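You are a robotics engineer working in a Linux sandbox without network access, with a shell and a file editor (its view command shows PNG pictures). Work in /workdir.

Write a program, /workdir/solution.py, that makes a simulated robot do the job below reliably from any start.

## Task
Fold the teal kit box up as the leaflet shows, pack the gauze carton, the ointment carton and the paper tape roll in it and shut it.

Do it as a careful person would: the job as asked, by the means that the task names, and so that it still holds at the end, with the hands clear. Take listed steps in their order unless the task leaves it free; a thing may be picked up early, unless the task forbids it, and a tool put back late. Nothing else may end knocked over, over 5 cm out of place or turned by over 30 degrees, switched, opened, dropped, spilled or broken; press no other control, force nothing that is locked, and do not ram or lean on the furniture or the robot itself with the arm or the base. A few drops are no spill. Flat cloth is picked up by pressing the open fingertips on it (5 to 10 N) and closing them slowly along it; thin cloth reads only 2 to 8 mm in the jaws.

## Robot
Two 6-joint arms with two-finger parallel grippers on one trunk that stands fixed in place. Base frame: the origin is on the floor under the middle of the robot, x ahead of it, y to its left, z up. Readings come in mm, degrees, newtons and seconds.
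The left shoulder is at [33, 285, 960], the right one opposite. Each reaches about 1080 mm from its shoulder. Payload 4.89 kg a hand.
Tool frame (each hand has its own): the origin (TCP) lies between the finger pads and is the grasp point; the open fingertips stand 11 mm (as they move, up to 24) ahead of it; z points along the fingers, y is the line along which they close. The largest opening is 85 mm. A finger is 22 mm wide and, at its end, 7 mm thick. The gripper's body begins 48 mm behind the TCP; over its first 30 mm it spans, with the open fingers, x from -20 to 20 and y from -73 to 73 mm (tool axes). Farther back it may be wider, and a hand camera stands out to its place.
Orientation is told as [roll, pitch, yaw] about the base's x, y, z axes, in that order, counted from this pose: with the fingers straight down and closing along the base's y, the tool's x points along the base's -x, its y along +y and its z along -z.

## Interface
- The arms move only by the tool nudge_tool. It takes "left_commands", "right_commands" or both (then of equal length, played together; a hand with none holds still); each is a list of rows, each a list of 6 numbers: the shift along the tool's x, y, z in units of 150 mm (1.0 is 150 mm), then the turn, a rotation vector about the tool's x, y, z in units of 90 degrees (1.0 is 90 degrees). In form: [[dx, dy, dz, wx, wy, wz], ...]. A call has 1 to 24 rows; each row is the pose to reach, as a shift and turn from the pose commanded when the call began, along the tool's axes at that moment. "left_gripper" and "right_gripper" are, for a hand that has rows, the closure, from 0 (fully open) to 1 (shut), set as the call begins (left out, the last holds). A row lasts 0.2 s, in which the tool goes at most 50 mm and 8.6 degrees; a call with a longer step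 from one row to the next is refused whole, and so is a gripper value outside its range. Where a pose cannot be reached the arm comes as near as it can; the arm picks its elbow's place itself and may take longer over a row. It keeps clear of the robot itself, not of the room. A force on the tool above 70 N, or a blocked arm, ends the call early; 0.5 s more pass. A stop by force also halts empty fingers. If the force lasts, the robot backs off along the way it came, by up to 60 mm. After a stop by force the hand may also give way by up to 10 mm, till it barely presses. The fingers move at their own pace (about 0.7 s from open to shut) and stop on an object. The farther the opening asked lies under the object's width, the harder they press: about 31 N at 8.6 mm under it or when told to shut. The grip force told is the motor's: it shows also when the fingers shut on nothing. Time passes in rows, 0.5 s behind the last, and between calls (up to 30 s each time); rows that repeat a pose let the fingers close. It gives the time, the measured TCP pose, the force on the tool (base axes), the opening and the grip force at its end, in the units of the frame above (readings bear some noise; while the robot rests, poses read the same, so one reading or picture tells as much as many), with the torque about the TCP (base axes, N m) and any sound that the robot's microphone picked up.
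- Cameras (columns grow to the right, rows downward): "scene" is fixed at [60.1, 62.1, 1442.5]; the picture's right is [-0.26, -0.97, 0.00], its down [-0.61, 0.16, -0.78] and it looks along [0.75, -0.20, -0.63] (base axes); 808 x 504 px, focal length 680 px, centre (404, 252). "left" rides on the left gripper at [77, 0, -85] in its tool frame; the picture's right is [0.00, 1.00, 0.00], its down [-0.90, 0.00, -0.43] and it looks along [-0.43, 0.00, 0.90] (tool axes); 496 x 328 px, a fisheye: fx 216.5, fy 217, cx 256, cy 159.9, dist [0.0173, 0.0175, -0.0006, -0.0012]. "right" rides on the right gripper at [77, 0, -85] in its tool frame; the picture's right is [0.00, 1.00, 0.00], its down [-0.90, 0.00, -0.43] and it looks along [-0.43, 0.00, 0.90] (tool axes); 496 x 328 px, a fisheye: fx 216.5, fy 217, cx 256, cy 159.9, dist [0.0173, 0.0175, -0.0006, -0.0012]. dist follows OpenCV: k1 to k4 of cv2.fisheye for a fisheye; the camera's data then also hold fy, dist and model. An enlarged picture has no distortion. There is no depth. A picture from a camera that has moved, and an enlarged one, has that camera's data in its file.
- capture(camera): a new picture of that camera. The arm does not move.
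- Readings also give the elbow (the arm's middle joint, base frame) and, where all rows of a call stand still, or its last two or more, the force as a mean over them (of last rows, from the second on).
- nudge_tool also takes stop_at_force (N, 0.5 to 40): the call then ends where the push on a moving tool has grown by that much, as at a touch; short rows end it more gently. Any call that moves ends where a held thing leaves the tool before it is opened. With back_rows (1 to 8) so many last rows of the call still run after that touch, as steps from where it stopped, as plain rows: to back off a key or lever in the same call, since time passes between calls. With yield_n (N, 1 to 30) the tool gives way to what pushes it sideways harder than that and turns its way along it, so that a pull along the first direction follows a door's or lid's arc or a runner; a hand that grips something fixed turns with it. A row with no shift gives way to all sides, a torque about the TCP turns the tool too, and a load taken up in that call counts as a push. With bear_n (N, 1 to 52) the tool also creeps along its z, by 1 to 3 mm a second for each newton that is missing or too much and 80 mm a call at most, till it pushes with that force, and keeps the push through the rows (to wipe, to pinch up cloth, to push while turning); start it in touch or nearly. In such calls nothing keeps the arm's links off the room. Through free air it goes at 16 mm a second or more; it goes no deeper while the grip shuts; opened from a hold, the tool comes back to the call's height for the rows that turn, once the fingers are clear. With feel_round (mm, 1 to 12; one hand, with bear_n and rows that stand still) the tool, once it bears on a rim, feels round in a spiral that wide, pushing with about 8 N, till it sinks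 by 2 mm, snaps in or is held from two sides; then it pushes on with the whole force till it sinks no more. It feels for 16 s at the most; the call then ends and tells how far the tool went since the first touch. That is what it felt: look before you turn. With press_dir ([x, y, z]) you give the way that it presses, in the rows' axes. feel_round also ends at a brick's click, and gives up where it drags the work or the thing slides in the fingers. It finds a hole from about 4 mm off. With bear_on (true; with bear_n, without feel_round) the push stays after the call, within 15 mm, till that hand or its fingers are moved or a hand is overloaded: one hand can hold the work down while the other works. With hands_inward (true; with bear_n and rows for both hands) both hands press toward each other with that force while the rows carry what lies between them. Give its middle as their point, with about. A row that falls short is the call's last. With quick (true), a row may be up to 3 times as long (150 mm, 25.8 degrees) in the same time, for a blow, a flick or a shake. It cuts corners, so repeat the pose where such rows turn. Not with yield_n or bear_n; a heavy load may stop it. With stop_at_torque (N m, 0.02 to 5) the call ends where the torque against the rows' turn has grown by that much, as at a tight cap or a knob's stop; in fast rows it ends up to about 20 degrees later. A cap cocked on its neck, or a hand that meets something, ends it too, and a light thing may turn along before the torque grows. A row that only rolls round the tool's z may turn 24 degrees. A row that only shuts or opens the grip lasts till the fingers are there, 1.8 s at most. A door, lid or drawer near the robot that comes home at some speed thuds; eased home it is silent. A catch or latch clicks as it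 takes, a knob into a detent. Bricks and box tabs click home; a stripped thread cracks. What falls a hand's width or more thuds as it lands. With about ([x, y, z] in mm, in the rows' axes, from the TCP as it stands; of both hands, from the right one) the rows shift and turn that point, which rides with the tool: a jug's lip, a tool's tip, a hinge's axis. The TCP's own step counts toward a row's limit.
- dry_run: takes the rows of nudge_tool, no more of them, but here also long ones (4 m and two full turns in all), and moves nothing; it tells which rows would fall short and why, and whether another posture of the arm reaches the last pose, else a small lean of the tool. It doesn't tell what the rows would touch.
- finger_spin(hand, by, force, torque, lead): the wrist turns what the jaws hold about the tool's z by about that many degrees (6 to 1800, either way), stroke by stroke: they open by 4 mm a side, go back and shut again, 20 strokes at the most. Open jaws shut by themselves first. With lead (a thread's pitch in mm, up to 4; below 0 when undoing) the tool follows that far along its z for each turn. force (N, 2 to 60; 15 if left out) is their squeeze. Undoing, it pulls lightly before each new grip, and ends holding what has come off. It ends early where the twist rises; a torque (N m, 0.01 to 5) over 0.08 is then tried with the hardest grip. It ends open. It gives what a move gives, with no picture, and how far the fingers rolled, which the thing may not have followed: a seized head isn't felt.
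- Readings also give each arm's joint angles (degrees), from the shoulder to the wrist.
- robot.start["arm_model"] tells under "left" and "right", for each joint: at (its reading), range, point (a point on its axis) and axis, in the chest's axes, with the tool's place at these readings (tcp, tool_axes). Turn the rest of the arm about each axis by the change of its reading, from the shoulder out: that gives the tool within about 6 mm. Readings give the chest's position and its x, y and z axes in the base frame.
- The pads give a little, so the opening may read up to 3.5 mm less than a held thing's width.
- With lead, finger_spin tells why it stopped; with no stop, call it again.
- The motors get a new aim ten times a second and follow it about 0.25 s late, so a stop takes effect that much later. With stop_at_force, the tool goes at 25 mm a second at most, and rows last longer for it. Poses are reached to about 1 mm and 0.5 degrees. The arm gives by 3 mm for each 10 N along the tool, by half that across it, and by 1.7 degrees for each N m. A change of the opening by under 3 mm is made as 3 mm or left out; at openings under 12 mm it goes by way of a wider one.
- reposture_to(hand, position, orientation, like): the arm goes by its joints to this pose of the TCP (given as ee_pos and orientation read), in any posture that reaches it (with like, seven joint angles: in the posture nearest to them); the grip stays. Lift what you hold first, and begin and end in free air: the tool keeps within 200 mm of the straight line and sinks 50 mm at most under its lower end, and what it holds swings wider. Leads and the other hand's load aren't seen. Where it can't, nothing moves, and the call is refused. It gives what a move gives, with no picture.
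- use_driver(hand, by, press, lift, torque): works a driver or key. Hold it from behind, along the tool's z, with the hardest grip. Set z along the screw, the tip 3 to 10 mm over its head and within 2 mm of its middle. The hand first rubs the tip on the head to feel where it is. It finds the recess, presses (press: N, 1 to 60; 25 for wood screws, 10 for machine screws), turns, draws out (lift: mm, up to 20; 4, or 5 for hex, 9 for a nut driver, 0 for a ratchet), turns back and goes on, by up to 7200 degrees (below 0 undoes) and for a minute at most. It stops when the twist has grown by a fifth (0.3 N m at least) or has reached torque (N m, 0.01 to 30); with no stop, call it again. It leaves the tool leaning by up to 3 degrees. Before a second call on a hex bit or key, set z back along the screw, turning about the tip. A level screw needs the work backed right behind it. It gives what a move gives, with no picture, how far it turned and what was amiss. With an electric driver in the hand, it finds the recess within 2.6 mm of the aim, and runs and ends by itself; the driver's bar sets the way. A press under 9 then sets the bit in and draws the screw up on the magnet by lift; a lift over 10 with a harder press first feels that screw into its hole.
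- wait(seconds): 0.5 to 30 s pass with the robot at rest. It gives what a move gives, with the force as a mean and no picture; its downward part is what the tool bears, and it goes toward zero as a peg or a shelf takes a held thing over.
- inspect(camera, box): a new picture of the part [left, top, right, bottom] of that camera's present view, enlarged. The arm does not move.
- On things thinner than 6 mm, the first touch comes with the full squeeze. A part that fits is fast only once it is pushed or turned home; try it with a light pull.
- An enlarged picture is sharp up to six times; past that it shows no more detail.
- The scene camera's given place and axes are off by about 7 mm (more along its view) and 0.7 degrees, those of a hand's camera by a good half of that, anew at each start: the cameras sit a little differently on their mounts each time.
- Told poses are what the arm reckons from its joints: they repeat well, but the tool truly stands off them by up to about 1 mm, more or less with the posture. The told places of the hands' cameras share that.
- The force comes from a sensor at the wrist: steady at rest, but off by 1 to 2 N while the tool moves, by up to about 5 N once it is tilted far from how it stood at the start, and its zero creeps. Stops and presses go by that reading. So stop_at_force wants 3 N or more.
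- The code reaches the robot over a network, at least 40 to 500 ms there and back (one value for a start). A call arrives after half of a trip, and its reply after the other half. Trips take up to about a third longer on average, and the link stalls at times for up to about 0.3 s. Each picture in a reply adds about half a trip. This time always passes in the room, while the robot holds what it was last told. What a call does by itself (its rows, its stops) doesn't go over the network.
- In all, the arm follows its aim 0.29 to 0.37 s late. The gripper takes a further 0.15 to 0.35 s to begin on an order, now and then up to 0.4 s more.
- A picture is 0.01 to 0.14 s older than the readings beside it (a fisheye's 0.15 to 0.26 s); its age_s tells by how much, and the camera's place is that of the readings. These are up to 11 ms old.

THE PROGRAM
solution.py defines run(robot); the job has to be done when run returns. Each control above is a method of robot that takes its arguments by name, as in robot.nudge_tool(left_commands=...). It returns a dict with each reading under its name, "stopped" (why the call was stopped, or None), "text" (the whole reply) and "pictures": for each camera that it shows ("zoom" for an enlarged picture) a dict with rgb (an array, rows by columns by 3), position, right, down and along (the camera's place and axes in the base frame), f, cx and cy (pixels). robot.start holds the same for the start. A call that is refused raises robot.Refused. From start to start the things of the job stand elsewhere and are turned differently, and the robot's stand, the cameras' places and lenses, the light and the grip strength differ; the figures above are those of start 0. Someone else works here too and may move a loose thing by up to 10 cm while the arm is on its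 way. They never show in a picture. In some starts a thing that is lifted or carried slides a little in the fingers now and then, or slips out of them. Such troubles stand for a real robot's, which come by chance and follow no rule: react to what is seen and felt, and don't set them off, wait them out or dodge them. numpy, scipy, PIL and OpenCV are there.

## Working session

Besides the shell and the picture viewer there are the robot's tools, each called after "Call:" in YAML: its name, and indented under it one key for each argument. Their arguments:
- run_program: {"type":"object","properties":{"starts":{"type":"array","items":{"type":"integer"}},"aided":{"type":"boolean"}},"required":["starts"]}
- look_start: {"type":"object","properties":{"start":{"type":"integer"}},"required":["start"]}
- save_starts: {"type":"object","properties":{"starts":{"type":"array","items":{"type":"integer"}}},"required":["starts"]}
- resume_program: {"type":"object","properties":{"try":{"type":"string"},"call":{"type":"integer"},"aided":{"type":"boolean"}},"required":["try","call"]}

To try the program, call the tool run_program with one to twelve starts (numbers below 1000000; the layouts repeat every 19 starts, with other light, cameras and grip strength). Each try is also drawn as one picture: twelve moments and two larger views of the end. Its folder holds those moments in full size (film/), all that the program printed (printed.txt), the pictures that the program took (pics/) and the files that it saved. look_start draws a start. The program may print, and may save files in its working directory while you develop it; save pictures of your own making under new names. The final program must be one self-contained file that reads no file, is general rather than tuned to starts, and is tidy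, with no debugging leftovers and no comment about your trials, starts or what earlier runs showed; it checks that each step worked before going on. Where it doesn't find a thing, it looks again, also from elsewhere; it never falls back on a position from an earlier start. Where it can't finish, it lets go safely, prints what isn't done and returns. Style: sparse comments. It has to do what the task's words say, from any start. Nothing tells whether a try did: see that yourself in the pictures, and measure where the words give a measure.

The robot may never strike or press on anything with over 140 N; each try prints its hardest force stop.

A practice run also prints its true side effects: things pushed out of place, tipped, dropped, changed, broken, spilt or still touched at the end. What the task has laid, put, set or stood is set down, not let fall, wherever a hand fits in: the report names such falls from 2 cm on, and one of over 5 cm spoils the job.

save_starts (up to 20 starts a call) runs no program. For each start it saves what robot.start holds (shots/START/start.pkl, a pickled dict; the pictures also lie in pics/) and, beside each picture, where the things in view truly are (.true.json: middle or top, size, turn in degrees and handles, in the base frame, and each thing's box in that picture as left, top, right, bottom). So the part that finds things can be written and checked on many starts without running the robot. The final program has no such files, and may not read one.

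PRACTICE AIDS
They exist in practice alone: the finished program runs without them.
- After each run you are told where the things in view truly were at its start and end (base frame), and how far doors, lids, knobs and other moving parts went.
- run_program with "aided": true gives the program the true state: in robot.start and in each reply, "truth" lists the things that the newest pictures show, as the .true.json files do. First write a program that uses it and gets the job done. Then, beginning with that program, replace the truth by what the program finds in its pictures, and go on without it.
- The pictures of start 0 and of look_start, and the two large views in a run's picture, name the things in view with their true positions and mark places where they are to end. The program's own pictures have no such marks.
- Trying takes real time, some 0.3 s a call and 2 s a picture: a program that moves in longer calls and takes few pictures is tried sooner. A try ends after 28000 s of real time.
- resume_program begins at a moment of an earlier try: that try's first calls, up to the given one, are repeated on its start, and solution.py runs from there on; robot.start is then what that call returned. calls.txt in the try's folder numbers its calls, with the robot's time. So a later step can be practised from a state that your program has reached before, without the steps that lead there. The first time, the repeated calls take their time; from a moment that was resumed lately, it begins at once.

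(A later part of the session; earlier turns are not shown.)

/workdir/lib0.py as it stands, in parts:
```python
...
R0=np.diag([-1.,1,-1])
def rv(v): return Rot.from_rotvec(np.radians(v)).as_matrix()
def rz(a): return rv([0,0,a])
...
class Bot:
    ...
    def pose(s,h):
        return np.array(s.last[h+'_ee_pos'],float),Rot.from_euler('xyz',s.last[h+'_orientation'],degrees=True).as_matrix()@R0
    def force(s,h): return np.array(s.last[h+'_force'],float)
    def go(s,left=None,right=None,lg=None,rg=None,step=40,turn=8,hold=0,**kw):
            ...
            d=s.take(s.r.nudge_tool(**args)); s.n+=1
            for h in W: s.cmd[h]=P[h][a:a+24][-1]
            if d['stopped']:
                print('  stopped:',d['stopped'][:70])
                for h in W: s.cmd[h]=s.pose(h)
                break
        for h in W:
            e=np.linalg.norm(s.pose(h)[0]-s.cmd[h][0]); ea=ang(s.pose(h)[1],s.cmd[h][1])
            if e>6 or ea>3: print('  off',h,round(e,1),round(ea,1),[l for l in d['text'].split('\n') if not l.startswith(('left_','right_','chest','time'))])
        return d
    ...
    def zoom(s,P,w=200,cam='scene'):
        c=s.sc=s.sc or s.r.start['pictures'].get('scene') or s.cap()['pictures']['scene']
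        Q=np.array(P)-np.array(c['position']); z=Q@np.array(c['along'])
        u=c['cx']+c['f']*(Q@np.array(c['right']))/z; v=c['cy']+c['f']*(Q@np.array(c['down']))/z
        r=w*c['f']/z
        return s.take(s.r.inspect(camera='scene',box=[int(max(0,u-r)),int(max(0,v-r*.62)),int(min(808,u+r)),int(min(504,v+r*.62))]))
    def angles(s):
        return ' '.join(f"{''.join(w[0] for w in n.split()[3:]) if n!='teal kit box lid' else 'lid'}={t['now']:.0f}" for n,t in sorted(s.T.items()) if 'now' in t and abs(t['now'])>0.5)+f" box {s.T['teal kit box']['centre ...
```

Call:
resume_program:
  try: "003_start0"
  call: 6
  aided: true

```text
start 0: the program ran to its end; ended at 44 s after 26 calls; force stops 0; side effects: w kit is still touched; picture: runs/005_start0/film.png
truly, at the start (base frame, mm): teal kit box middle [728.0, -20.0, 741.0], turned -131.0 degrees; gauze carton middle [924.0, -357.0, 751.0], turned -38.0 degrees; teal kit box inside top [730.0, -21.0, 743.0], turned -131.0 degrees; ointment carton middle [1105.0, -297.0, 750.0], turned 153.0 degrees; paper tape roll middle [734.0, 243.0, 749.0], turned -72.0 degrees; teal kit box inner wall middle [613.0, 79.0, 741.0], turned to 0.0 degrees (shut 90.0, open 0.0); teal kit box left front ear middle [728.0, 132.0, 741.0], turned to -0.0 degrees (shut 90.0, open 0.0); teal kit box wall top middle [633.0, 62.0, 741.0], turned to -0.0 degrees (shut 90.0, open 0.0); teal kit box front wall middle [654.0, 44.0, 741.0], turned to -0.0 degrees (shut 90.0, open 0.0); teal kit box right back ear middle [727.0, -172.0, 741.0], turned to 0.0 degrees (shut 90.0, open 0.0); teal kit box right lid wing middle [807.0, -227.0, 741.0], turned to 0.0 degrees (shut 90.0, open 0.0); teal kit box left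 side middle [804.0, 67.0, 741.0], turned to 0.0 degrees (shut 90.0, open 0.0); teal kit box right side middle [653.0, -108.0, 741.0], turned to 0.0 degrees (shut 90.0, open 0.0); teal kit box right front ear middle [577.0, -43.0, 741.0], turned to -0.0 degrees (shut 90.0, open 0.0); teal kit box back wall middle [803.0, -84.0, 741.0], turned to -0.0 degrees (shut 90.0, open 0.0); teal kit box lid middle [873.0, -145.0, 741.0], turned to 0.0 degrees (shut 90.0, open 0.0)
truly, at the end (base frame, mm): teal kit box middle [729.0, -20.0, 741.0], turned -131.0 degrees; gauze carton middle [924.0, -357.0, 751.0], turned -38.0 degrees; teal kit box inside top [730.0, -21.0, 743.0], turned -131.0 degrees; ointment carton middle [1105.0, -297.0, 750.0], turned 153.0 degrees; paper tape roll middle [734.0, 243.0, 749.0], turned -72.0 degrees; teal kit box right side middle [653.0, -108.0, 742.0], turned to 0.6 degrees (shut 90.0, open 0.0); teal kit box left side middle [804.0, 68.0, 741.0], turned to 0.0 degrees (shut 90.0, open 0.0); teal kit box front wall middle [654.0, 44.0, 741.0], turned to 0.0 degrees (shut 90.0, open 0.0); teal kit box left front ear middle [728.0, 133.0, 741.0], turned to 0.0 degrees (shut 90.0, open 0.0); teal kit box wall top middle [633.0, 62.0, 742.0], turned to -0.0 degrees (shut 90.0, open 0.0); teal kit box right front ear middle [578.0, -42.0, 742.0], turned to -0.0 degrees (shut 90.0, open 0.0); teal kit box right back ear middle [728.0, -171.0, 742.0], turned to -0.0 degrees (shut 90.0, open 0.0); teal kit box inner wall middle [613.0, 80.0, 742.0], turned to -0.0 degrees (shut 90.0, open 0.0); teal kit box back wall middle [803.0, -84.0, 741.0], turned to 0.0 degrees (shut 90.0, open 0.0); teal kit box left back ear middle [878.0, 4.0,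 741.0], turned to 0.0 degrees (shut 90.0, open 0.0); teal kit box right lid wing middle [807.0, -226.0, 742.0], turned to -0.0 degrees (shut 90.0, open 0.0)
truly, parts that move: teal kit box inner wall turns from 90 (shut) to 0 (open) degrees: 0 at the start, 0 to 0 on the way, -0 at the end; teal kit box left front ear turns from 90 (shut) to 0 (open) degrees: -0 at the start, -0 to -0 on the way, 0 at the end; teal kit box wall top turns from 90 (shut) to 0 (open) degrees: -0 at the start, -0 to -0 on the way, -0 at the end; teal kit box front wall turns from 90 (shut) to 0 (open) degrees: -0 at the start, -0 to -0 on the way, 0 at the end; teal kit box right back ear turns from 90 (shut) to 0 (open) degrees: 0 at the start, 0 to 0 on the way, -0 at the end; teal kit box right lid wing turns from 90 (shut) to 0 (open) degrees: 0 at the start, 0 to 0 on the way, -0 at the end; teal kit box left side turns from 90 (shut) to 0 (open) degrees: 0 at the start, 0 to 0 on the way, 0 at the end; teal kit box right side turns from 90 (shut) to 0 (open) degrees: 0 at the start, 0 to 0.6 on the way, 0.6 at the end
 R [154.6   0.1   0.9] [0.1 0.1 0.2] L [-39.8 -29.4   8.1] [1.5 1.7 8.1]
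152 R [152.3  -0.    0.8] [0.1 0.2 0.2] L [-39.8 -29.4   8.1] [1.7 1.4 8.2]
151 R [151.7  -0.5   1.4] [0.1 0.2 0.3] L [-39.9 -29.5   8.1] [1.7 1.7 8. ]
150 R [150.3  -0.2   1.2] [0.1 0.1 0.2] L [-39.9 -29.5   8.1] [1.8 1.4 8.1]
149 R [149.7   0.    1.2] [ 1.9 -0.1  0.4] L [-40.1 -29.6   8.1] [1.2 1.3 8.1]
149 R [149.8   0.1   3.6] [-0.2 -0.3  0.1] L [-40.2 -29.6   8.1] [0.9 1.2 8.2]
 box [729.0, -20.0, 741.0] -131.0 t0
148.5 R [148.9  -0.6   5.5] [-0.1  0.2  0. ] L [-40.2 -29.6   8.1] [1.  1.  8.1]
rs=1 box [729.0, -20.0, 741.0] -131.0 t0
147 R [147.8  -0.3   8.9] [-0.1  0.   0. ] L [-40.1 -29.7   8.1] [1.1 1.1 8.2]
rs=1 box [729.0, -20.0, 741.0] -131.0 t0
143 R [143.2  -0.2  11.1] [-0.1  0.1  0.2] L [-40.1 -29.8   8.1] [1.1 1.1 8.2]
rs=1 box [729.0, -20.0, 741.0] -131.0 t0
135 R [135.2  -0.3  14.1] [-0.1 -0.3  0. ] L [-40.1 -29.8   8.1] [1.3 1.  8.2]
rs=1 box [729.0, -20.0, 741.0] -131.0 t0
125 R [125.3  -0.2  20.5] [-0.1 -0.1 -0.1] L [-40.2 -29.8   8.1] [1.1 0.8 8.1]
rs=1 box [729.0, -20.0, 741.0] -131.0 t0
115 R [115.   -0.4  25.1] [-0.2 -0.1  0.4] L [-40.2 -29.8   8.1] [1.  0.9 8.1]
rs=1 box [729.0, -20.0, 741.0] -131.0 t0
106 R [106.5  -0.1  30.2] [ 0.  -0.4 -0.2] L [-40.2 -29.8   8.1] [1.  0.6 8.3]
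rs=1 box [729.0, -20.0, 741.0] -131.0 t0
rs=1 box [729.0, -20.0, 741.0] -131.0 t0
rs=1 box [729.0, -20.0, 741.0] -131.0 t0
```

```bash
cd /workdir; cat > exp/e2.py <<'E'
def run(robot):
    b=Bot(robot)
    o=np.array([728,-20,740.]); B=rz(-131)
    def W(x,y,z,R): return (o+B@np.array([x,y,z])-24*R[:,2],R)
    def F(h): return (B.T@b.force(h)).round(1)
    def L(h): p,R=b.pose(h); return (B.T@(p+24*R[:,2]-o)).round(1)
    def rep(s=''): print(s,'R',L('right'),F('right'),'L',L('left'),F('left'))
    RR=B@rz(180)@R0
    RL=B@rv([0,-25,0])@rv([20,0,0])@rz(180)@R0
    b.go(left=W(-40,-30,-2,RL),right=W(154,0,0.0,RR),hold=2); rep()
    for x in (149,147.5):
        b.go(right=W(x,0,0.0,RR),hold=2); rep(x)
    for x,z in ((147,2),(146.5,4),(146,6),(145,9),(143,11)):
        b.go(right=W(x,0,z,RR),hold=2); rep(x); b.zoom(o+B@[120,0,0],120); print(b.angles())
    for x,z in ((135,14),(125,20),(115,25),(106,30)):
        b.go(right=W(x,0,z,RR),hold=2,step=4); rep(x); b.zoom(o+B@[120,0,0],120); print(b.angles())
    b.go(right=W(160,0,30,RR),hold=2,step=10); b.zoom(o+B@[120,0,0],120); print(b.angles())
    robot.wait(seconds=10); b.zoom(o+B@[120,0,0],120); print(b.angles())
E
cat lib0.py exp/e2.py > solution.py
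```

```text
(no output)
```

Call:
resume_program:
  try: "003_start0"
  call: 6
  aided: true

```text
start 0: the program ran to its end; ended at 44 s after 26 calls; force stops 0; side effects: w kit is still touched; picture: runs/006_start0/film.png
truly, at the start (base frame, mm): teal kit box middle [728.0, -20.0, 741.0], turned -131.0 degrees; gauze carton middle [924.0, -357.0, 751.0], turned -38.0 degrees; teal kit box inside top [730.0, -21.0, 743.0], turned -131.0 degrees; ointment carton middle [1105.0, -297.0, 750.0], turned 153.0 degrees; paper tape roll middle [734.0, 243.0, 749.0], turned -72.0 degrees; teal kit box inner wall middle [613.0, 79.0, 741.0], turned to 0.0 degrees (shut 90.0, open 0.0); teal kit box left front ear middle [728.0, 132.0, 741.0], turned to -0.0 degrees (shut 90.0, open 0.0); teal kit box wall top middle [633.0, 62.0, 741.0], turned to -0.0 degrees (shut 90.0, open 0.0); teal kit box front wall middle [654.0, 44.0, 741.0], turned to -0.0 degrees (shut 90.0, open 0.0); teal kit box right back ear middle [727.0, -172.0, 741.0], turned to 0.0 degrees (shut 90.0, open 0.0); teal kit box right lid wing middle [807.0, -227.0, 741.0], turned to 0.0 degrees (shut 90.0, open 0.0); teal kit box left side middle [804.0, 67.0, 741.0], turned to 0.0 degrees (shut 90.0, open 0.0); teal kit box right side middle [653.0, -108.0, 741.0], turned to 0.0 degrees (shut 90.0, open 0.0); teal kit box right front ear middle [577.0, -43.0, 741.0], turned to -0.0 degrees (shut 90.0, open 0.0); teal kit box back wall middle [803.0, -84.0, 741.0], turned to -0.0 degrees (shut 90.0, open 0.0); teal kit box lid middle [873.0, -145.0, 741.0], turned to 0.0 degrees (shut 90.0, open 0.0)
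truly, at the end (base frame, mm): teal kit box middle [730.0, -19.0, 741.0], turned -131.0 degrees; gauze carton middle [924.0, -357.0, 751.0], turned -38.0 degrees; teal kit box inside top [731.0, -20.0, 743.0], turned -131.0 degrees; ointment carton middle [1105.0, -297.0, 750.0], turned 153.0 degrees; paper tape roll middle [734.0, 243.0, 749.0], turned -72.0 degrees; teal kit box right side middle [655.0, -107.0, 742.0], turned to 0.8 degrees (shut 90.0, open 0.0); teal kit box left side middle [805.0, 69.0, 742.0], turned to 0.0 degrees (shut 90.0, open 0.0); teal kit box front wall middle [655.0, 45.0, 742.0], turned to 0.0 degrees (shut 90.0, open 0.0); teal kit box left front ear middle [729.0, 134.0, 742.0], turned to 0.0 degrees (shut 90.0, open 0.0); teal kit box wall top middle [634.0, 63.0, 742.0], turned to -0.0 degrees (shut 90.0, open 0.0); teal kit box right front ear middle [579.0, -42.0, 742.0], turned to 0.0 degrees (shut 90.0, open 0.0); teal kit box right back ear middle [729.0, -170.0, 742.0], turned to 0.0 degrees (shut 90.0, open 0.0); teal kit box inner wall middle [614.0, 80.0, 742.0], turned to -0.0 degrees (shut 90.0, open 0.0); teal kit box back wall middle [804.0, -83.0, 741.0], turned to 0.0 degrees (shut 90.0, open 0.0); teal kit box left back ear middle [879.0, 5.0, 742.0], turned to 0.0 degrees (shut 90.0, open 0.0); teal kit box right lid wing middle [809.0, -225.0, 742.0], turned to 0.0 degrees (shut 90.0, open 0.0)
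truly, parts that move: teal kit box inner wall turns from 90 (shut) to 0 (open) degrees: 0 at the start, 0 to 0 on the way, -0 at the end; teal kit box left front ear turns from 90 (shut) to 0 (open) degrees: -0 at the start, -0 to -0 on the way, 0 at the end; teal kit box wall top turns from 90 (shut) to 0 (open) degrees: -0 at the start, -0 to -0 on the way, -0 at the end; teal kit box front wall turns from 90 (shut) to 0 (open) degrees: -0 at the start, -0 to -0 on the way, 0 at the end; teal kit box right back ear turns from 90 (shut) to 0 (open) degrees: 0 at the start, 0 to 0 on the way, 0 at the end; teal kit box right lid wing turns from 90 (shut) to 0 (open) degrees: 0 at the start, 0 to 0 on the way, 0 at the end; teal kit box left side turns from 90 (shut) to 0 (open) degrees: 0 at the start, 0 to 0 on the way, 0 at the end; teal kit box right side turns from 90 (shut) to 0 (open) degrees: 0 at the start, 0 to 4.5 on the way, 0.8 at the end
  off left 9.8 0.7 ["left joints allow a turn about the tool's z of: [240.0, -110.0]", "right joints allow a turn about the tool's z of: [210.0, -140.0]"]
 R [154.7  -0.    0.6] [0.5 0.4 1.2] L [-39.9 -29.5   7.9] [ 4.4 -1.5 21.6]
149 R [150.   -0.1   0.7] [ 2.7 -0.3  2.5] L [-39.9 -29.5   7.9] [ 3.8 -1.3 21.5]
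147.5 R [149.9  -0.1   0.7] [6.1 0.4 3.4] L [-39.9 -29.4   7.9] [ 3.7 -1.2 21.3]
147 R [149.2   0.1   1. ] [5.2 1.  0. ] L [-40.7 -29.2   7.9] [ 2.4 -1.7 21.4]
 box [729.0, -20.0, 741.0] -131.0 t0
146.5 R [149.    0.2   2.5] [ 4.6  1.  -0.2] L [-40.7 -29.2   7.9] [ 2.5 -1.4 21.4]
rs=2 box [729.0, -20.0, 741.0] -131.0 t0
146 R [148.5   0.1   4.5] [ 6.6  1.5 -1.1] L [-41.  -29.3   7.8] [ 1.4 -1.3 21.3]
rs=4 box [729.0, -19.0, 741.0] -131.0 t0
145 R [145.    0.2   8.9] [ 0.1 -0.2  0. ] L [-41.6 -29.4   7.8] [ 0.2 -1.3 21.1]
rs=1 box [730.0, -19.0, 741.0] -131.0 t0
143 R [143.1  -0.4  10.3] [-0.3  0.1  0.2] L [-41.6 -29.3   7.8] [ 0.5 -1.4 21.2]
rs=1 box [730.0, -19.0, 741.0] -131.0 t0
135 R [134.8  -0.3  13.3] [ 0.1 -0.3 -0.1] L [-41.6 -29.3   7.8] [ 0.3 -1.4 21.2]
rs=1 box [730.0, -19.0, 741.0] -131.0 t0
125 R [125.3  -0.5  19.3] [-0.3 -0.1  0. ] L [-41.6 -29.3   7.8] [ 0.1 -1.5 21.2]
rs=1 box [730.0, -19.0, 741.0] -131.0 t0
115 R [114.8   0.1  24.9] [ 0.1 -0.1  0.1] L [-41.6 -29.3   7.8] [ 0.4 -1.4 21.2]
rs=1 box [730.0, -19.0, 741.0] -131.0 t0
106 R [106.4  -0.4  29.4] [ 0.2  0.1 -0.1] L [-41.6 -29.3   7.8] [ 0.2 -1.6 21.1]
rs=1 box [730.0, -19.0, 741.0] -131.0 t0
rs=1 box [730.0, -19.0, 741.0] -131.0 t0
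rs=1 box [730.0, -19.0, 741.0] -131.0 t0
```

```bash
cd /workdir; cat > mont.py <<'E'
import sys,cv2,glob,numpy as np
# usage: mont.py run cols width idx...   (idx of files in pics/, or 'f' for film)
run=glob.glob(f'runs/{sys.argv[1]}*')[0]; cols=int(sys.argv[2]); w=int(sys.argv[3]); sel=sys.argv[4:]
fs=sorted(glob.glob(run+'/pics/*.png'))
if sel and sel[0]=='f': fs=sorted(glob.glob(run+'/film/*.png')); sel=sel[1:]
elif sel and sel[0] in('zoom','left','right','scene'): fs=[f for f in fs if sel[0] in f.split('/')[-1]]; sel=sel[1:]
if sel:
    out=[]
    for s in sel:
        out+= fs[slice(*[int(x) if x else None for x in s.split(':')])] if ':' in s else [fs[int(s)]]
    fs=out
I=[]
for f in fs:
    im=cv2.imread(f); im=cv2.resize(im,(w,int(w*.63)),interpolation=cv2.INTER_AREA)
    im=(255*(im/255.)**0.7).astype(np.uint8)
    cv2.putText(im,f.split('/')[-1][:-4],(4,14),0,.5,(0,255,255),1); I.append(im)
while len(I)%cols: I.append(I[0]*0)
cv2.imwrite('/tmp/a.png',np.vstack([np.hstack(I[k:k+cols]) for k in range(0,len(I),cols)]))
E
python3 mont.py 006 2 700 zoom 1:5
```

```text
(no output)
```

View /tmp/a.png

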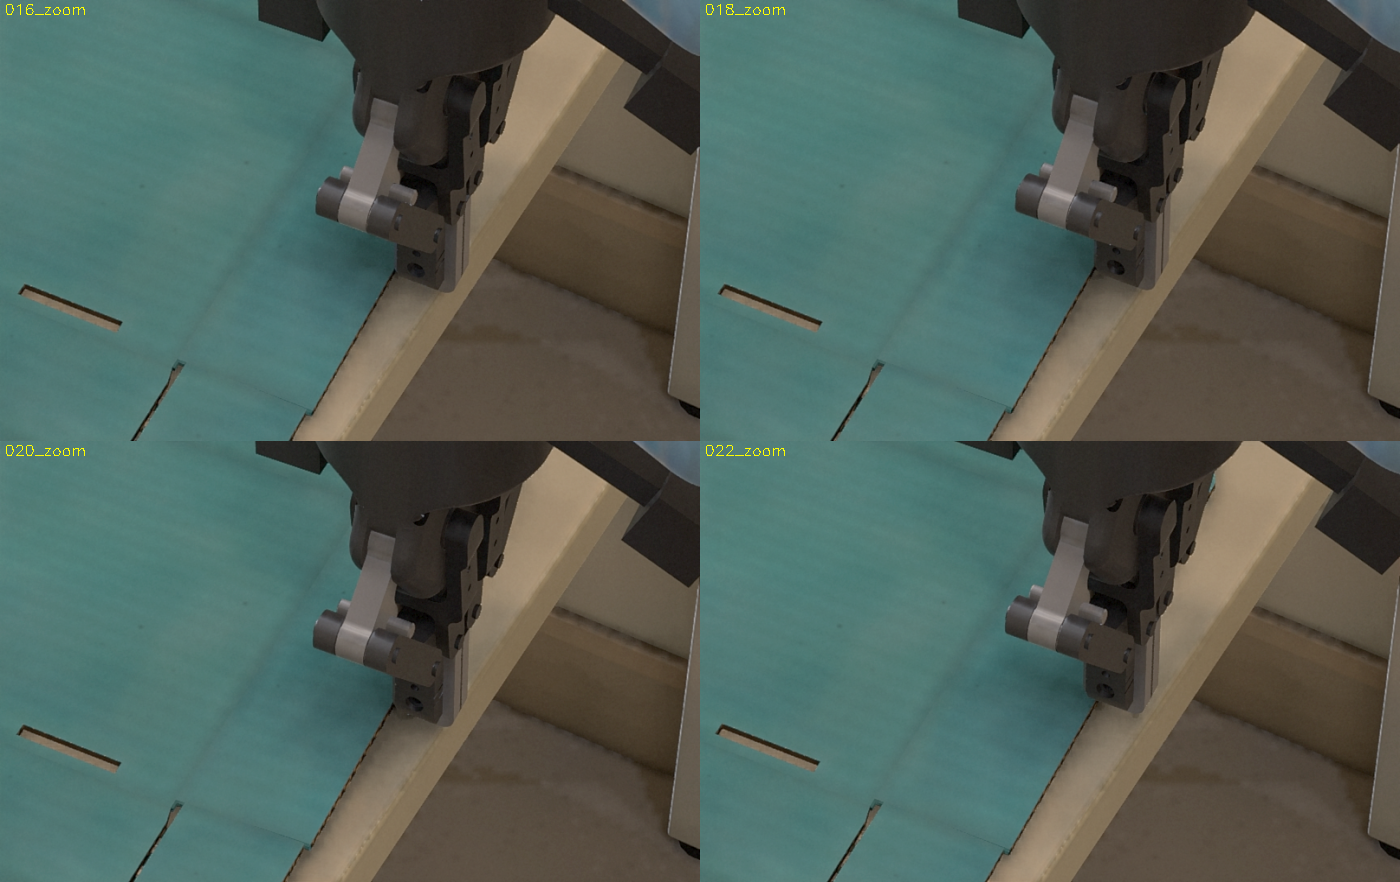

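```bash
cd /workdir; cat >> lib0.py <<'E'
class Frame:
    def __init__(s,b,o,yaw): s.b=b; s.o=np.array([o[0],o[1],740.]); s.B=rz(yaw)
    def W(s,p,R,off=(0,0,24)):
        "pose with the tool point off at box point p; R in box axes"
        R=s.B@R; return (s.o+s.B@np.array(p,float)-R@np.array(off,float),R)
    def F(s,h): return (s.B.T@s.b.force(h)).round(1)
    def L(s,h,off=(0,0,24)): p,R=s.b.pose(h); return (s.B.T@(p+R@np.array(off,float)-s.o)).round(1)
    def rep(s,t='',off=(0,0,24)): print(t,'R',s.L('right',off),s.F('right'),'L',s.L('left'),s.F('left'))
    def see(s,p=(0,0,0),w=200): s.b.zoom(s.o+s.B@np.array(p,float),w); print('    ',s.b.angles())
def ori(spin,lx=0,ly=0):
    "spin 0: camera to box -x; lx, ly: the wrist leans toward box +x, +y"
    return rv([-ly,lx,0])@rz(spin)@R0
E
cat > exp/e2.py <<'E'
def run(robot):
    b=Bot(robot); f=Frame(b,(729,-20),-131)
    b.go(left=f.W((-40,-30,-6),rv([0,-25,0])@rv([20,0,0])@rz(180)@R0),hold=1)
    for spin,lean,off in ((180,0,(-11,0,24)),(180,10,(-11,0,24)),(270,0,(0,7,24)),(270,15,(0,7,24))):
        R=ori(spin,lean)
        e=min([R@np.array([sx*11,sy*7,0]) for sx,sy in ((1,0),(-1,0),(0,1),(0,-1))],key=lambda v:v[0])
        off=R.T@e+[0,0,24]; z0=2*e[2]
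        print(spin,lean,off,z0)
        b.go(right=[f.W((145,0,25),R,off),f.W((143,0,z0+5),R,off)])
        b.go(right=f.W((143,0,z0-0.5),R,off),hold=1); f.rep('down',off)
        b.go(right=f.W((134,0,z0-0.5),R,off),step=4); f.rep('in',off)
        b.go(right=f.W((133,0,z0+12),R,off),step=4); f.rep('up',off); f.see((120,0,0),120)
        b.go(right=f.W((150,0,z0+12),R,off),step=8); f.see((120,0,0),120)
        b.go(right=f.W((150,0,50),R,off))
        R=ori(spin,0)
        b.go(right=[f.W((125,0,50),R),f.W((125,0,10),R)]);b.go(right=f.W((125,0,3),R));b.go(right=f.W((135,0,25),R))
E
cat lib0.py exp/e2.py > solution.py
```

```text
(no output)
```

Call:
resume_program:
  try: "003_start0"
  call: 6
  aided: true

```text
start 0: the program ran to its end; ended at 60 s after 46 calls; force stops 0; side effects: w kit is still touched; picture: runs/007_start0/film.png
truly, at the start (base frame, mm): teal kit box middle [728.0, -20.0, 741.0], turned -131.0 degrees; gauze carton middle [924.0, -357.0, 751.0], turned -38.0 degrees; teal kit box inside top [730.0, -21.0, 743.0], turned -131.0 degrees; ointment carton middle [1105.0, -297.0, 750.0], turned 153.0 degrees; paper tape roll middle [734.0, 243.0, 749.0], turned -72.0 degrees; teal kit box inner wall middle [613.0, 79.0, 741.0], turned to 0.0 degrees (shut 90.0, open 0.0); teal kit box left front ear middle [728.0, 132.0, 741.0], turned to -0.0 degrees (shut 90.0, open 0.0); teal kit box wall top middle [633.0, 62.0, 741.0], turned to -0.0 degrees (shut 90.0, open 0.0); teal kit box front wall middle [654.0, 44.0, 741.0], turned to -0.0 degrees (shut 90.0, open 0.0); teal kit box right back ear middle [727.0, -172.0, 741.0], turned to 0.0 degrees (shut 90.0, open 0.0); teal kit box right lid wing middle [807.0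, -227.0, 741.0], turned to 0.0 degrees (shut 90.0, open 0.0); teal kit box left side middle [804.0, 67.0, 741.0], turned to 0.0 degrees (shut 90.0, open 0.0); teal kit box right side middle [653.0, -108.0, 741.0], turned to 0.0 degrees (shut 90.0, open 0.0); teal kit box right front ear middle [577.0, -43.0, 741.0], turned to -0.0 degrees (shut 90.0, open 0.0); teal kit box back wall middle [803.0, -84.0, 741.0], turned to -0.0 degrees (shut 90.0, open 0.0); teal kit box lid middle [873.0, -145.0, 741.0], turned to 0.0 degrees (shut 90.0, open 0.0)
truly, at the end (base frame, mm): teal kit box middle [731.0, -19.0, 741.0], turned -131.0 degrees; gauze carton middle [924.0, -357.0, 751.0], turned -38.0 degrees; teal kit box inside top [732.0, -20.0, 743.0], turned -131.0 degrees; ointment carton middle [1105.0, -297.0, 750.0], turned 153.0 degrees; paper tape roll middle [734.0, 243.0, 749.0], turned -72.0 degrees; teal kit box right side middle [656.0, -107.0, 741.0], turned to -0.0 degrees (shut 90.0, open 0.0); teal kit box left side middle [806.0, 69.0, 742.0], turned to 0.0 degrees (shut 90.0, open 0.0); teal kit box front wall middle [656.0, 45.0, 742.0], turned to 0.0 degrees (shut 90.0, open 0.0); teal kit box left front ear middle [730.0, 134.0, 742.0], turned to 0.0 degrees (shut 90.0, open 0.0); teal kit box wall top middle [636.0, 63.0, 742.0], turned to -0.0 degrees (shut 90.0, open 0.0); teal kit box right front ear middle [580.0, -41.0, 742.0], turned to 0.0 degrees (shut 90.0, open 0.0); teal kit box right back ear middle [730.0, -170.0, 742.0], turned to 0.0 degrees (shut 90.0, open 0.0); teal kit box inner wall middle [615.0, 81.0, 742.0], turned to -0.0 degrees (shut 90.0, open 0.0); teal kit box back wall middle [806.0, -83.0, 741.0], turned to 0.0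 degrees (shut 90.0, open 0.0); teal kit box left back ear middle [880.0, 5.0, 742.0], turned to 0.0 degrees (shut 90.0, open 0.0); teal kit box right lid wing middle [810.0, -225.0, 742.0], turned to 0.0 degrees (shut 90.0, open 0.0)
truly, parts that move: teal kit box inner wall turns from 90 (shut) to 0 (open) degrees: 0 at the start, 0 to 0 on the way, -0 at the end; teal kit box left front ear turns from 90 (shut) to 0 (open) degrees: -0 at the start, -0 to -0 on the way, 0 at the end; teal kit box wall top turns from 90 (shut) to 0 (open) degrees: -0 at the start, -0 to -0 on the way, -0 at the end; teal kit box front wall turns from 90 (shut) to 0 (open) degrees: -0 at the start, -0 to -0 on the way, 0 at the end; teal kit box right back ear turns from 90 (shut) to 0 (open) degrees: 0 at the start, 0 to 0 on the way, 0 at the end; teal kit box right lid wing turns from 90 (shut) to 0 (open) degrees: 0 at the start, 0 to 0 on the way, 0 at the end; teal kit box left side turns from 90 (shut) to 0 (open) degrees: 0 at the start, 0 to 0 on the way, 0 at the end; teal kit box right side turns from 90 (shut) to 0 (open) degrees: 0 at the start, 0 to 0.1 on the way, -0 at the end
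  off left 13.7 0.7 ["left joints allow a turn about the tool's z of: [240.0, -110.0]"]
180 0 [-11.   0.  24.] 0.0
down R [143.1   0.5   0.5] [ 1.4 -0.5  4.1] L [-39.3 -30.1   7.8] [ 6.1 -5.6 28.5]
in R [137.7   0.7   0.6] [11.9  0.5  6. ] L [-41.2 -30.    7.8] [ 1.8 -5.  27.7]
up R [133.   -0.1  11.8] [0.4 0.2 0.1] L [-41.7 -29.9   7.7] [ 0.9 -4.9 28. ]
      box [731.0, -19.0, 741.0] -131.0 t0
      box [731.0, -19.0, 741.0] -131.0 t0
180 10 [-11.  -0.  24.] 3.820259908672467
down R [143.5   0.6   3. ] [ 0.3 -0.   0.5] L [-41.7 -29.7   7.7] [ 1.  -4.6 28. ]
in R [134.5   0.1   4.1] [ 3.3 -0.2  3.2] L [-41.7 -29.7   7.7] [ 0.6 -4.  27.5]
up R [133.3  -0.1  15.7] [ 0.8 -0.1  0. ] L [-41.7 -29.7   7.7] [ 1.2 -4.4 27.7]
      box [731.0, -19.0, 741.0] -131.0 t0
      box [731.0, -19.0, 741.0] -131.0 t0
270 0 [ 0. -7. 24.] 0.0
down R [143.5   0.3   0.3] [ 0.6 -0.9  3.4] L [-41.7 -29.6   7.7] [ 0.9 -3.5 27.6]
in R [135.5  -0.    0.4] [ 5.3 -0.7  5. ] L [-41.6 -29.5   7.7] [ 0.5 -3.4 27.4]
up R [132.9  -0.2  11.8] [-0.1 -0.1  0. ] L [-41.8 -29.5   7.7] [ 0.9 -3.9 27.8]
      box [731.0, -19.0, 741.0] -131.0 t0
      box [731.0, -19.0, 741.0] -131.0 t0
270 15 [ 0. -7. 24.] 3.6234666314352904
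down R [143.5   0.3   3.3] [ 1.5 -0.5  1.7] L [-41.7 -29.4   7.7] [ 0.6 -3.4 27.4]
in R [134.6   0.4   3.7] [ 2.2 -0.4  2.6] L [-41.7 -29.4   7.7] [ 0.6 -3.  27.5]
up R [133.   -0.3  15.4] [ 0.6 -0.4 -0.1] L [-41.8 -29.4   7.7] [ 0.8 -3.2 27.3]
      box [731.0, -19.0, 741.0] -131.0 t0
      box [731.0, -19.0, 741.0] -131.0 t0
```

```bash
cd /workdir; cat > exp/e2.py <<'E'
def run(robot):
    b=Bot(robot); f=Frame(b,(729,-20),-131)
    b.go(left=f.W((-40,-30,-6),rv([0,-25,0])@rv([20,0,0])@rz(180)@R0),hold=1)
    R=ori(270,4); s=np.sign(R[0,1]); off=(0,42.5*s,11)
    b.go(right=[f.W((150,0,25),R,off)],rg=0,hold=3)
    b.go(right=f.W((143,0,5),R,off))
    b.go(right=f.W((143,0,-0.5),R,off),hold=1); f.rep('down',off)
    b.go(right=f.W((136,0,-0.5),R,off),step=4,hold=1); f.rep('in',off)
    for x,z in ((136,3),(135.5,6),(135,9),(133,13),(128,17),(120,22),(110,28),(100,30),(93,30)):
        b.go(right=f.W((x,0,z),R,off),step=4,hold=2); f.rep('up',off); f.see((120,0,0),120)
    b.go(right=f.W((135,0,30),R,off),step=8); f.see((120,0,0),120)
    robot.wait(seconds=10); f.see((120,0,0),120)
E
cat lib0.py exp/e2.py > solution.py
```

```text
(no output)
```

Call:
resume_program:
  try: "003_start0"
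  call: 6
  aided: true

```text
start 0: the program ran to its end; ended at 49 s after 28 calls; force stops 0; side effects: w kit is still touched; picture: runs/008_start0/film.png
truly, at the start (base frame, mm): teal kit box middle [728.0, -20.0, 741.0], turned -131.0 degrees; gauze carton middle [924.0, -357.0, 751.0], turned -38.0 degrees; teal kit box inside top [730.0, -21.0, 743.0], turned -131.0 degrees; ointment carton middle [1105.0, -297.0, 750.0], turned 153.0 degrees; paper tape roll middle [734.0, 243.0, 749.0], turned -72.0 degrees; teal kit box inner wall middle [613.0, 79.0, 741.0], turned to 0.0 degrees (shut 90.0, open 0.0); teal kit box left front ear middle [728.0, 132.0, 741.0], turned to -0.0 degrees (shut 90.0, open 0.0); teal kit box wall top middle [633.0, 62.0, 741.0], turned to -0.0 degrees (shut 90.0, open 0.0); teal kit box front wall middle [654.0, 44.0, 741.0], turned to -0.0 degrees (shut 90.0, open 0.0); teal kit box right back ear middle [727.0, -172.0, 741.0], turned to 0.0 degrees (shut 90.0, open 0.0); teal kit box right lid wing middle [807.0, -227.0, 741.0], turned to 0.0 degrees (shut 90.0, open 0.0); teal kit box left side middle [804.0, 67.0, 741.0], turned to 0.0 degrees (shut 90.0, open 0.0); teal kit box right side middle [653.0, -108.0, 741.0], turned to 0.0 degrees (shut 90.0, open 0.0); teal kit box right front ear middle [577.0, -43.0, 741.0], turned to -0.0 degrees (shut 90.0, open 0.0); teal kit box back wall middle [803.0, -84.0, 741.0], turned to -0.0 degrees (shut 90.0, open 0.0); teal kit box lid middle [873.0, -145.0, 741.0], turned to 0.0 degrees (shut 90.0, open 0.0)
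truly, at the end (base frame, mm): teal kit box middle [732.0, -18.0, 741.0], turned -131.0 degrees; gauze carton middle [924.0, -357.0, 751.0], turned -38.0 degrees; teal kit box inside top [733.0, -19.0, 743.0], turned -131.0 degrees; ointment carton middle [1105.0, -297.0, 750.0], turned 153.0 degrees; paper tape roll middle [734.0, 243.0, 749.0], turned -72.0 degrees; teal kit box right side middle [657.0, -106.0, 742.0], turned to 1.8 degrees (shut 90.0, open 0.0); teal kit box left side middle [807.0, 70.0, 742.0], turned to 0.0 degrees (shut 90.0, open 0.0); teal kit box front wall middle [657.0, 46.0, 742.0], turned to 0.0 degrees (shut 90.0, open 0.0); teal kit box left front ear middle [731.0, 135.0, 742.0], turned to 0.0 degrees (shut 90.0, open 0.0); teal kit box wall top middle [637.0, 64.0, 742.0], turned to -0.0 degrees (shut 90.0, open 0.0); teal kit box right front ear middle [581.0, -41.0, 742.0], turned to 0.0 degrees (shut 90.0, open 0.0); teal kit box right back ear middle [731.0, -169.0, 742.0], turned to 0.0 degrees (shut 90.0, open 0.0); teal kit box inner wall middle [616.0, 81.0, 742.0], turned to -0.0 degrees (shut 90.0, open 0.0); teal kit box back wall middle [807.0, -82.0, 742.0], turned to 0.0 degrees (shut 90.0, open 0.0); teal kit box left back ear middle [881.0, 6.0, 742.0], turned to 0.0 degrees (shut 90.0, open 0.0); teal kit box right lid wing middle [811.0, -224.0, 742.0], turned to 0.0 degrees (shut 90.0, open 0.0)
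truly, parts that move: teal kit box inner wall turns from 90 (shut) to 0 (open) degrees: 0 at the start, 0 to 0 on the way, -0 at the end; teal kit box left front ear turns from 90 (shut) to 0 (open) degrees: -0 at the start, -0 to -0 on the way, 0 at the end; teal kit box wall top turns from 90 (shut) to 0 (open) degrees: -0 at the start, -0 to -0 on the way, -0 at the end; teal kit box front wall turns from 90 (shut) to 0 (open) degrees: -0 at the start, -0 to -0 on the way, 0 at the end; teal kit box right back ear turns from 90 (shut) to 0 (open) degrees: 0 at the start, 0 to 0 on the way, 0 at the end; teal kit box right lid wing turns from 90 (shut) to 0 (open) degrees: 0 at the start, 0 to 0 on the way, 0 at the end; teal kit box left side turns from 90 (shut) to 0 (open) degrees: 0 at the start, 0 to 0 on the way, 0 at the end; teal kit box right side turns from 90 (shut) to 0 (open) degrees: 0 at the start, 0 to 17.3 on the way, 1.8 at the end
  off left 13.7 0.7 ["left joints allow a turn about the tool's z of: [240.0, -110.0]"]
down R [143.6   0.2   0.8] [-0.5  1.2  3. ] L [-39.3 -30.1   7.8] [ 5.5 -5.4 28.5]
in R [138.8  -0.1   0.7] [5.6 0.5 5.3] L [-39.4 -30.    7.8] [ 5.4 -5.1 28.2]
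up R [138.4  -0.1   1.4] [ 6.3  1.  -0.5] L [-40.  -30.    7.7] [ 4.1 -4.6 28.3]
     rs=1 box [729.0, -20.0, 741.0] -131.0 t0
up R [138.    0.    4.3] [ 4.8  0.3 -1. ] L [-40.2 -29.9   7.7] [ 4.2 -4.7 28.4]
     rs=4 box [729.0, -20.0, 741.0] -131.0 t0
up R [137.3   0.2   7.3] [ 6.5  1.2 -1.7] L [-40.4 -29.8   7.7] [ 3.5 -4.5 28.3]
     rs=8 box [730.0, -20.0, 741.0] -131.0 t0
up R [135.8   0.2  11.3] [ 7.8  1.4 -1.6] L [-40.9 -29.3   8. ] [ 2.1 -3.8 27.9]
     rs=12 box [730.0, -19.0, 741.0] -131.0 t0
up R [132.8   0.6  15.5] [11.7  1.8 -0.5] L [-42.5 -29.6   7.7] [-1.4 -3.4 27.3]
     rs=17 box [731.0, -18.0, 741.0] -131.0 t0
up R [119.7  -0.1  22.1] [ 0.3 -0.   0. ] L [-43.1 -29.7   7.7] [-2.2 -3.7 27.1]
     rs=2 box [732.0, -18.0, 741.0] -131.0 t0
up R [110.1  -0.6  28. ] [ 0.6 -0.  -0.1] L [-43.1 -29.7   7.7] [-2.  -3.6 27.4]
     rs=2 box [732.0, -18.0, 741.0] -131.0 t0
up R [100.3  -0.1  30.1] [ 0.5 -0.1  0.2] L [-43.1 -29.7   7.7] [-1.7 -3.5 27.3]
     rs=2 box [732.0, -18.0, 741.0] -131.0 t0
up R [93.1 -0.3 29.4] [-0.1 -0.1  0.4] L [-43.1 -29.7   7.7] [-2.2 -3.4 27.1]
     rs=2 box [732.0, -18.0, 741.0] -131.0 t0
     rs=2 box [732.0, -18.0, 741.0] -131.0 t0
     rs=2 box [732.0, -18.0, 741.0] -131.0 t0
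```

```bash
cd /workdir; sed -i 's/if e>6 or ea>3: print/if (e>6 or ea>3) and np.linalg.norm(s.force(h))<8: print/; s/if not l.startswith((.left_.,.right_.,.chest.,.time.))/if not l.startswith(("left_","right_","chest","time","left joints","right joints"))/' lib0.py; cat > exp/e2.py <<'E'
def run(robot):
    b=Bot(robot); f=Frame(b,(729,-20),-131)
    b.go(left=f.W((-40,-30,-6),rv([0,-25,0])@rv([20,0,0])@rz(180)@R0),hold=1)
    R=ori(270,4); s=np.sign(R[0,1]); off=(0,42.5*s,11)
    b.go(right=[f.W((150,0,25),R,off)],rg=0,hold=3)
    b.go(right=f.W((143,0,5),R,off))
    b.go(right=f.W((143,0,0),R,off),hold=1); f.rep('down',off)
    b.go(right=f.W((135.5,0,0),R,off),step=4); f.rep('in',off)
    def arc(t,r=44,lean=4): t=np.radians(t); return f.W((91.5+r*np.cos(t),0,r*np.sin(t)),ori(270,lean),off)
    b.go(right=[arc(t,lean=4+t/2) for t in range(5,31,5)]); f.rep('30',off); f.see((120,0,0),120)
    b.go(right=[arc(t,lean=4+t/2) for t in range(35,51,5)]); f.rep('50',off); f.see((120,0,0),120)
    b.go(right=arc(50,60,29)); f.rep('rel',off); f.see((120,0,0),120)
    robot.wait(seconds=10); f.see((120,0,0),120)
E
cat lib0.py exp/e2.py > solution.py
```

```text
(no output)
```

Call:
resume_program:
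  try: "003_start0"
  call: 6
  aided: true

```text
start 0: the program ran to its end; ended at 35 s after 14 calls; force stops 0; side effects: w kit is still touched; picture: runs/009_start0/film.png
truly, at the start (base frame, mm): teal kit box middle [728.0, -20.0, 741.0], turned -131.0 degrees; gauze carton middle [924.0, -357.0, 751.0], turned -38.0 degrees; teal kit box inside top [730.0, -21.0, 743.0], turned -131.0 degrees; ointment carton middle [1105.0, -297.0, 750.0], turned 153.0 degrees; paper tape roll middle [734.0, 243.0, 749.0], turned -72.0 degrees; teal kit box inner wall middle [613.0, 79.0, 741.0], turned to 0.0 degrees (shut 90.0, open 0.0); teal kit box left front ear middle [728.0, 132.0, 741.0], turned to -0.0 degrees (shut 90.0, open 0.0); teal kit box wall top middle [633.0, 62.0, 741.0], turned to -0.0 degrees (shut 90.0, open 0.0); teal kit box front wall middle [654.0, 44.0, 741.0], turned to -0.0 degrees (shut 90.0, open 0.0); teal kit box right back ear middle [727.0, -172.0, 741.0], turned to 0.0 degrees (shut 90.0, open 0.0); teal kit box right lid wing middle [807.0, -227.0, 741.0], turned to 0.0 degrees (shut 90.0, open 0.0); teal kit box left side middle [804.0, 67.0, 741.0], turned to 0.0 degrees (shut 90.0, open 0.0); teal kit box right side middle [653.0, -108.0, 741.0], turned to 0.0 degrees (shut 90.0, open 0.0); teal kit box right front ear middle [577.0, -43.0, 741.0], turned to -0.0 degrees (shut 90.0, open 0.0); teal kit box back wall middle [803.0, -84.0, 741.0], turned to -0.0 degrees (shut 90.0, open 0.0); teal kit box lid middle [873.0, -145.0, 741.0], turned to 0.0 degrees (shut 90.0, open 0.0)
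truly, at the end (base frame, mm): teal kit box middle [730.0, -19.0, 741.0], turned -131.0 degrees; gauze carton middle [924.0, -357.0, 751.0], turned -38.0 degrees; teal kit box inside top [731.0, -21.0, 743.0], turned -131.0 degrees; ointment carton middle [1105.0, -297.0, 750.0], turned 153.0 degrees; paper tape roll middle [734.0, 243.0, 749.0], turned -72.0 degrees; teal kit box right side middle [655.0, -107.0, 741.0], turned to 0.0 degrees (shut 90.0, open 0.0); teal kit box left side middle [806.0, 68.0, 742.0], turned to 0.0 degrees (shut 90.0, open 0.0); teal kit box front wall middle [656.0, 45.0, 742.0], turned to 0.0 degrees (shut 90.0, open 0.0); teal kit box left front ear middle [730.0, 133.0, 742.0], turned to 0.0 degrees (shut 90.0, open 0.0); teal kit box wall top middle [635.0, 62.0, 742.0], turned to -0.0 degrees (shut 90.0, open 0.0); teal kit box right front ear middle [579.0, -42.0, 742.0], turned to 0.0 degrees (shut 90.0, open 0.0); teal kit box right back ear middle [729.0, -171.0, 742.0], turned to 0.0 degrees (shut 90.0, open 0.0); teal kit box inner wall middle [614.0, 80.0, 742.0], turned to -0.0 degrees (shut 90.0, open 0.0); teal kit box back wall middle [805.0, -84.0, 741.0], turned to 0.0 degrees (shut 90.0, open 0.0); teal kit box left back ear middle [880.0, 4.0, 742.0], turned to 0.0 degrees (shut 90.0, open 0.0); teal kit box right lid wing middle [809.0, -226.0, 742.0], turned to 0.0 degrees (shut 90.0, open 0.0)
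truly, parts that move: teal kit box inner wall turns from 90 (shut) to 0 (open) degrees: 0 at the start, 0 to 0 on the way, -0 at the end; teal kit box left front ear turns from 90 (shut) to 0 (open) degrees: -0 at the start, -0 to -0 on the way, 0 at the end; teal kit box wall top turns from 90 (shut) to 0 (open) degrees: -0 at the start, -0 to -0 on the way, -0 at the end; teal kit box front wall turns from 90 (shut) to 0 (open) degrees: -0 at the start, -0 to -0 on the way, 0 at the end; teal kit box right back ear turns from 90 (shut) to 0 (open) degrees: 0 at the start, 0 to 0 on the way, 0 at the end; teal kit box right lid wing turns from 90 (shut) to 0 (open) degrees: 0 at the start, 0 to 0 on the way, 0 at the end; teal kit box left side turns from 90 (shut) to 0 (open) degrees: 0 at the start, 0 to 0 on the way, 0 at the end; teal kit box right side turns from 90 (shut) to 0 (open) degrees: 0 at the start, 0 to 0 on the way, 0 at the end
down R [143.4   0.3   0.9] [-0.  -0.1  1.9] L [-39.3 -30.1   7.8] [ 5.6 -5.5 28.5]
in R [138.4   0.    0.6] [7.8 0.7 3.7] L [-39.7 -30.    7.8] [ 4.7 -4.7 28.2]
30 R [129.8   0.   22. ] [ 1.4 -0.1  0. ] L [-40.8 -29.8   7.7] [ 2.9 -3.8 27.8]
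      box [730.0, -19.0, 741.0] -131.0 t0
50 R [119.8  -0.1  34.1] [ 2.1  0.1 -0.2] L [-40.8 -29.8   7.7] [ 3.2 -4.  28. ]
      box [730.0, -19.0, 741.0] -131.0 t0
rel R [130.   -0.2  45.8] [ 2.1 -0.6 -0.1] L [-40.8 -29.8   7.7] [ 3.  -4.1 28. ]
      box [730.0, -19.0, 741.0] -131.0 t0
      box [730.0, -19.0, 741.0] -131.0 t0
```

```bash
cd /workdir; cat > exp/e2.py <<'E'
def run(robot):
    b=Bot(robot); f=Frame(b,(729,-20),-131)
    b.go(left=f.W((-40,-30,-6),rv([0,-25,0])@rv([20,0,0])@rz(180)@R0),hold=1)
    R=ori(270,3); s=np.sign(R[0,1]); off=(0,42.5*s,11)
    b.go(right=[f.W((150,0,25),R,off)],rg=0,hold=3)
    b.go(right=f.W((143,0,5),R,off))
    b.go(right=f.W((143,0,-0.5),R,off),hold=1); f.rep('down',off)
    b.go(right=f.W((136,0,-0.5),R,off),step=4,hold=1); f.rep('in',off)
    def arc(t,r=44.5,lean=3): t=np.radians(t); return f.W((91.5+r*np.cos(t),0,r*np.sin(t)),ori(270,lean),off)
    for a in range(0,60,10):
        b.go(right=[arc(a+t,44.5-min(a+t,20)/10) for t in np.arange(1,10.1,1)],hold=2); f.rep(a+10,off); f.see((120,0,0),120)
    b.go(right=arc(60,60)); f.rep('rel',off); f.see((120,0,0),120)
    robot.wait(seconds=10); f.see((120,0,0),120)
E
cat lib0.py exp/e2.py > solution.py
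```

```text
(no output)
```

Call:
resume_program:
  try: "003_start0"
  call: 6
  aided: true

```text
start 0: the program ran to its end; ended at 52 s after 22 calls; force stops 0; side effects: w kit is still touched; picture: runs/010_start0/film.png
truly, at the start (base frame, mm): teal kit box middle [728.0, -20.0, 741.0], turned -131.0 degrees; gauze carton middle [924.0, -357.0, 751.0], turned -38.0 degrees; teal kit box inside top [730.0, -21.0, 743.0], turned -131.0 degrees; ointment carton middle [1105.0, -297.0, 750.0], turned 153.0 degrees; paper tape roll middle [734.0, 243.0, 749.0], turned -72.0 degrees; teal kit box inner wall middle [613.0, 79.0, 741.0], turned to 0.0 degrees (shut 90.0, open 0.0); teal kit box left front ear middle [728.0, 132.0, 741.0], turned to -0.0 degrees (shut 90.0, open 0.0); teal kit box wall top middle [633.0, 62.0, 741.0], turned to -0.0 degrees (shut 90.0, open 0.0); teal kit box front wall middle [654.0, 44.0, 741.0], turned to -0.0 degrees (shut 90.0, open 0.0); teal kit box right back ear middle [727.0, -172.0, 741.0], turned to 0.0 degrees (shut 90.0, open 0.0); teal kit box right lid wing middle [807.0, -227.0, 741.0], turned to 0.0 degrees (shut 90.0, open 0.0); teal kit box left side middle [804.0, 67.0, 741.0], turned to 0.0 degrees (shut 90.0, open 0.0); teal kit box right side middle [653.0, -108.0, 741.0], turned to 0.0 degrees (shut 90.0, open 0.0); teal kit box right front ear middle [577.0, -43.0, 741.0], turned to -0.0 degrees (shut 90.0, open 0.0); teal kit box back wall middle [803.0, -84.0, 741.0], turned to -0.0 degrees (shut 90.0, open 0.0); teal kit box lid middle [873.0, -145.0, 741.0], turned to 0.0 degrees (shut 90.0, open 0.0)
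truly, at the end (base frame, mm): teal kit box middle [731.0, -19.0, 741.0], turned -131.0 degrees; gauze carton middle [924.0, -357.0, 751.0], turned -38.0 degrees; teal kit box inside top [732.0, -20.0, 743.0], turned -131.0 degrees; ointment carton middle [1105.0, -297.0, 750.0], turned 153.0 degrees; paper tape roll middle [734.0, 243.0, 749.0], turned -72.0 degrees; teal kit box right side middle [656.0, -107.0, 742.0], turned to 0.0 degrees (shut 90.0, open 0.0); teal kit box left side middle [806.0, 69.0, 742.0], turned to 0.0 degrees (shut 90.0, open 0.0); teal kit box front wall middle [656.0, 45.0, 742.0], turned to 0.0 degrees (shut 90.0, open 0.0); teal kit box left front ear middle [731.0, 134.0, 742.0], turned to 0.0 degrees (shut 90.0, open 0.0); teal kit box wall top middle [636.0, 63.0, 742.0], turned to -0.0 degrees (shut 90.0, open 0.0); teal kit box right front ear middle [580.0, -41.0, 742.0], turned to 0.0 degrees (shut 90.0, open 0.0); teal kit box right back ear middle [730.0, -170.0, 742.0], turned to 0.0 degrees (shut 90.0, open 0.0); teal kit box inner wall middle [615.0, 81.0, 742.0], turned to -0.0 degrees (shut 90.0, open 0.0); teal kit box back wall middle [805.0, -83.0, 741.0], turned to 0.0 degrees (shut 90.0, open 0.0); teal kit box left back ear middle [880.0, 5.0, 742.0], turned to 0.0 degrees (shut 90.0, open 0.0); teal kit box right lid wing middle [810.0, -225.0, 742.0], turned to 0.0 degrees (shut 90.0, open 0.0)
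truly, parts that move: teal kit box inner wall turns from 90 (shut) to 0 (open) degrees: 0 at the start, 0 to 0 on the way, -0 at the end; teal kit box left front ear turns from 90 (shut) to 0 (open) degrees: -0 at the start, -0 to -0 on the way, 0 at the end; teal kit box wall top turns from 90 (shut) to 0 (open) degrees: -0 at the start, -0 to -0 on the way, -0 at the end; teal kit box front wall turns from 90 (shut) to 0 (open) degrees: -0 at the start, -0 to -0 on the way, 0 at the end; teal kit box right back ear turns from 90 (shut) to 0 (open) degrees: 0 at the start, 0 to 0 on the way, 0 at the end; teal kit box right lid wing turns from 90 (shut) to 0 (open) degrees: 0 at the start, 0 to 0 on the way, 0 at the end; teal kit box left side turns from 90 (shut) to 0 (open) degrees: 0 at the start, 0 to 0 on the way, 0 at the end; teal kit box right side turns from 90 (shut) to 0 (open) degrees: 0 at the start, 0 to 14 on the way, 0 at the end
down R [143.6   0.2   0.9] [ 0.  -0.8  3.5] L [-39.5 -30.1   7.8] [ 5.4 -5.3 28.5]
in R [138.7   0.2   0.5] [ 7.6 -0.1  5.2] L [-39.5 -30.1   7.8] [ 5.3 -5.  28. ]
10 R [137.2   0.5   5.9] [ 7.   1.8 -1.1] L [-40.8 -29.8   7.7] [ 2.2 -3.9 27.6]
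     rs=6 box [730.0, -19.0, 741.0] -131.0 t0
20 R [134.3   0.4  13.1] [ 7.   1.1 -1.4] L [-41.8 -29.6   7.6] [ 0.3 -3.3 27.5]
     rs=14 box [731.0, -19.0, 741.0] -131.0 t0
30 R [128.1   0.3  21.4] [0.4 0.3 0. ] L [-41.9 -29.5   7.6] [ 0.4 -3.1 27.6]
      box [731.0, -19.0, 741.0] -131.0 t0
40 R [124.2   0.4  26.9] [0.1 0.1 0.2] L [-41.9 -29.5   7.6] [ 0.3 -3.1 27.3]
      box [731.0, -19.0, 741.0] -131.0 t0
50 R [119.   -0.1  32.4] [ 0.1 -0.3  0.3] L [-41.9 -29.4   7.7] [ 0.3 -2.9 27.5]
      box [731.0, -19.0, 741.0] -131.0 t0
60 R [112.8   0.   36.3] [ 0.3 -0.1  0.1] L [-42.  -29.4   7.7] [ 0.4 -2.9 27.4]
      box [731.0, -19.0, 741.0] -131.0 t0
rel R [121.7  -0.3  51.2] [-0.2 -0.3  0.1] L [-42.  -29.4   7.7] [ 0.2 -2.4 26.9]
      box [731.0, -19.0, 741.0] -131.0 t0
      box [731.0, -19.0, 741.0] -131.0 t0
```

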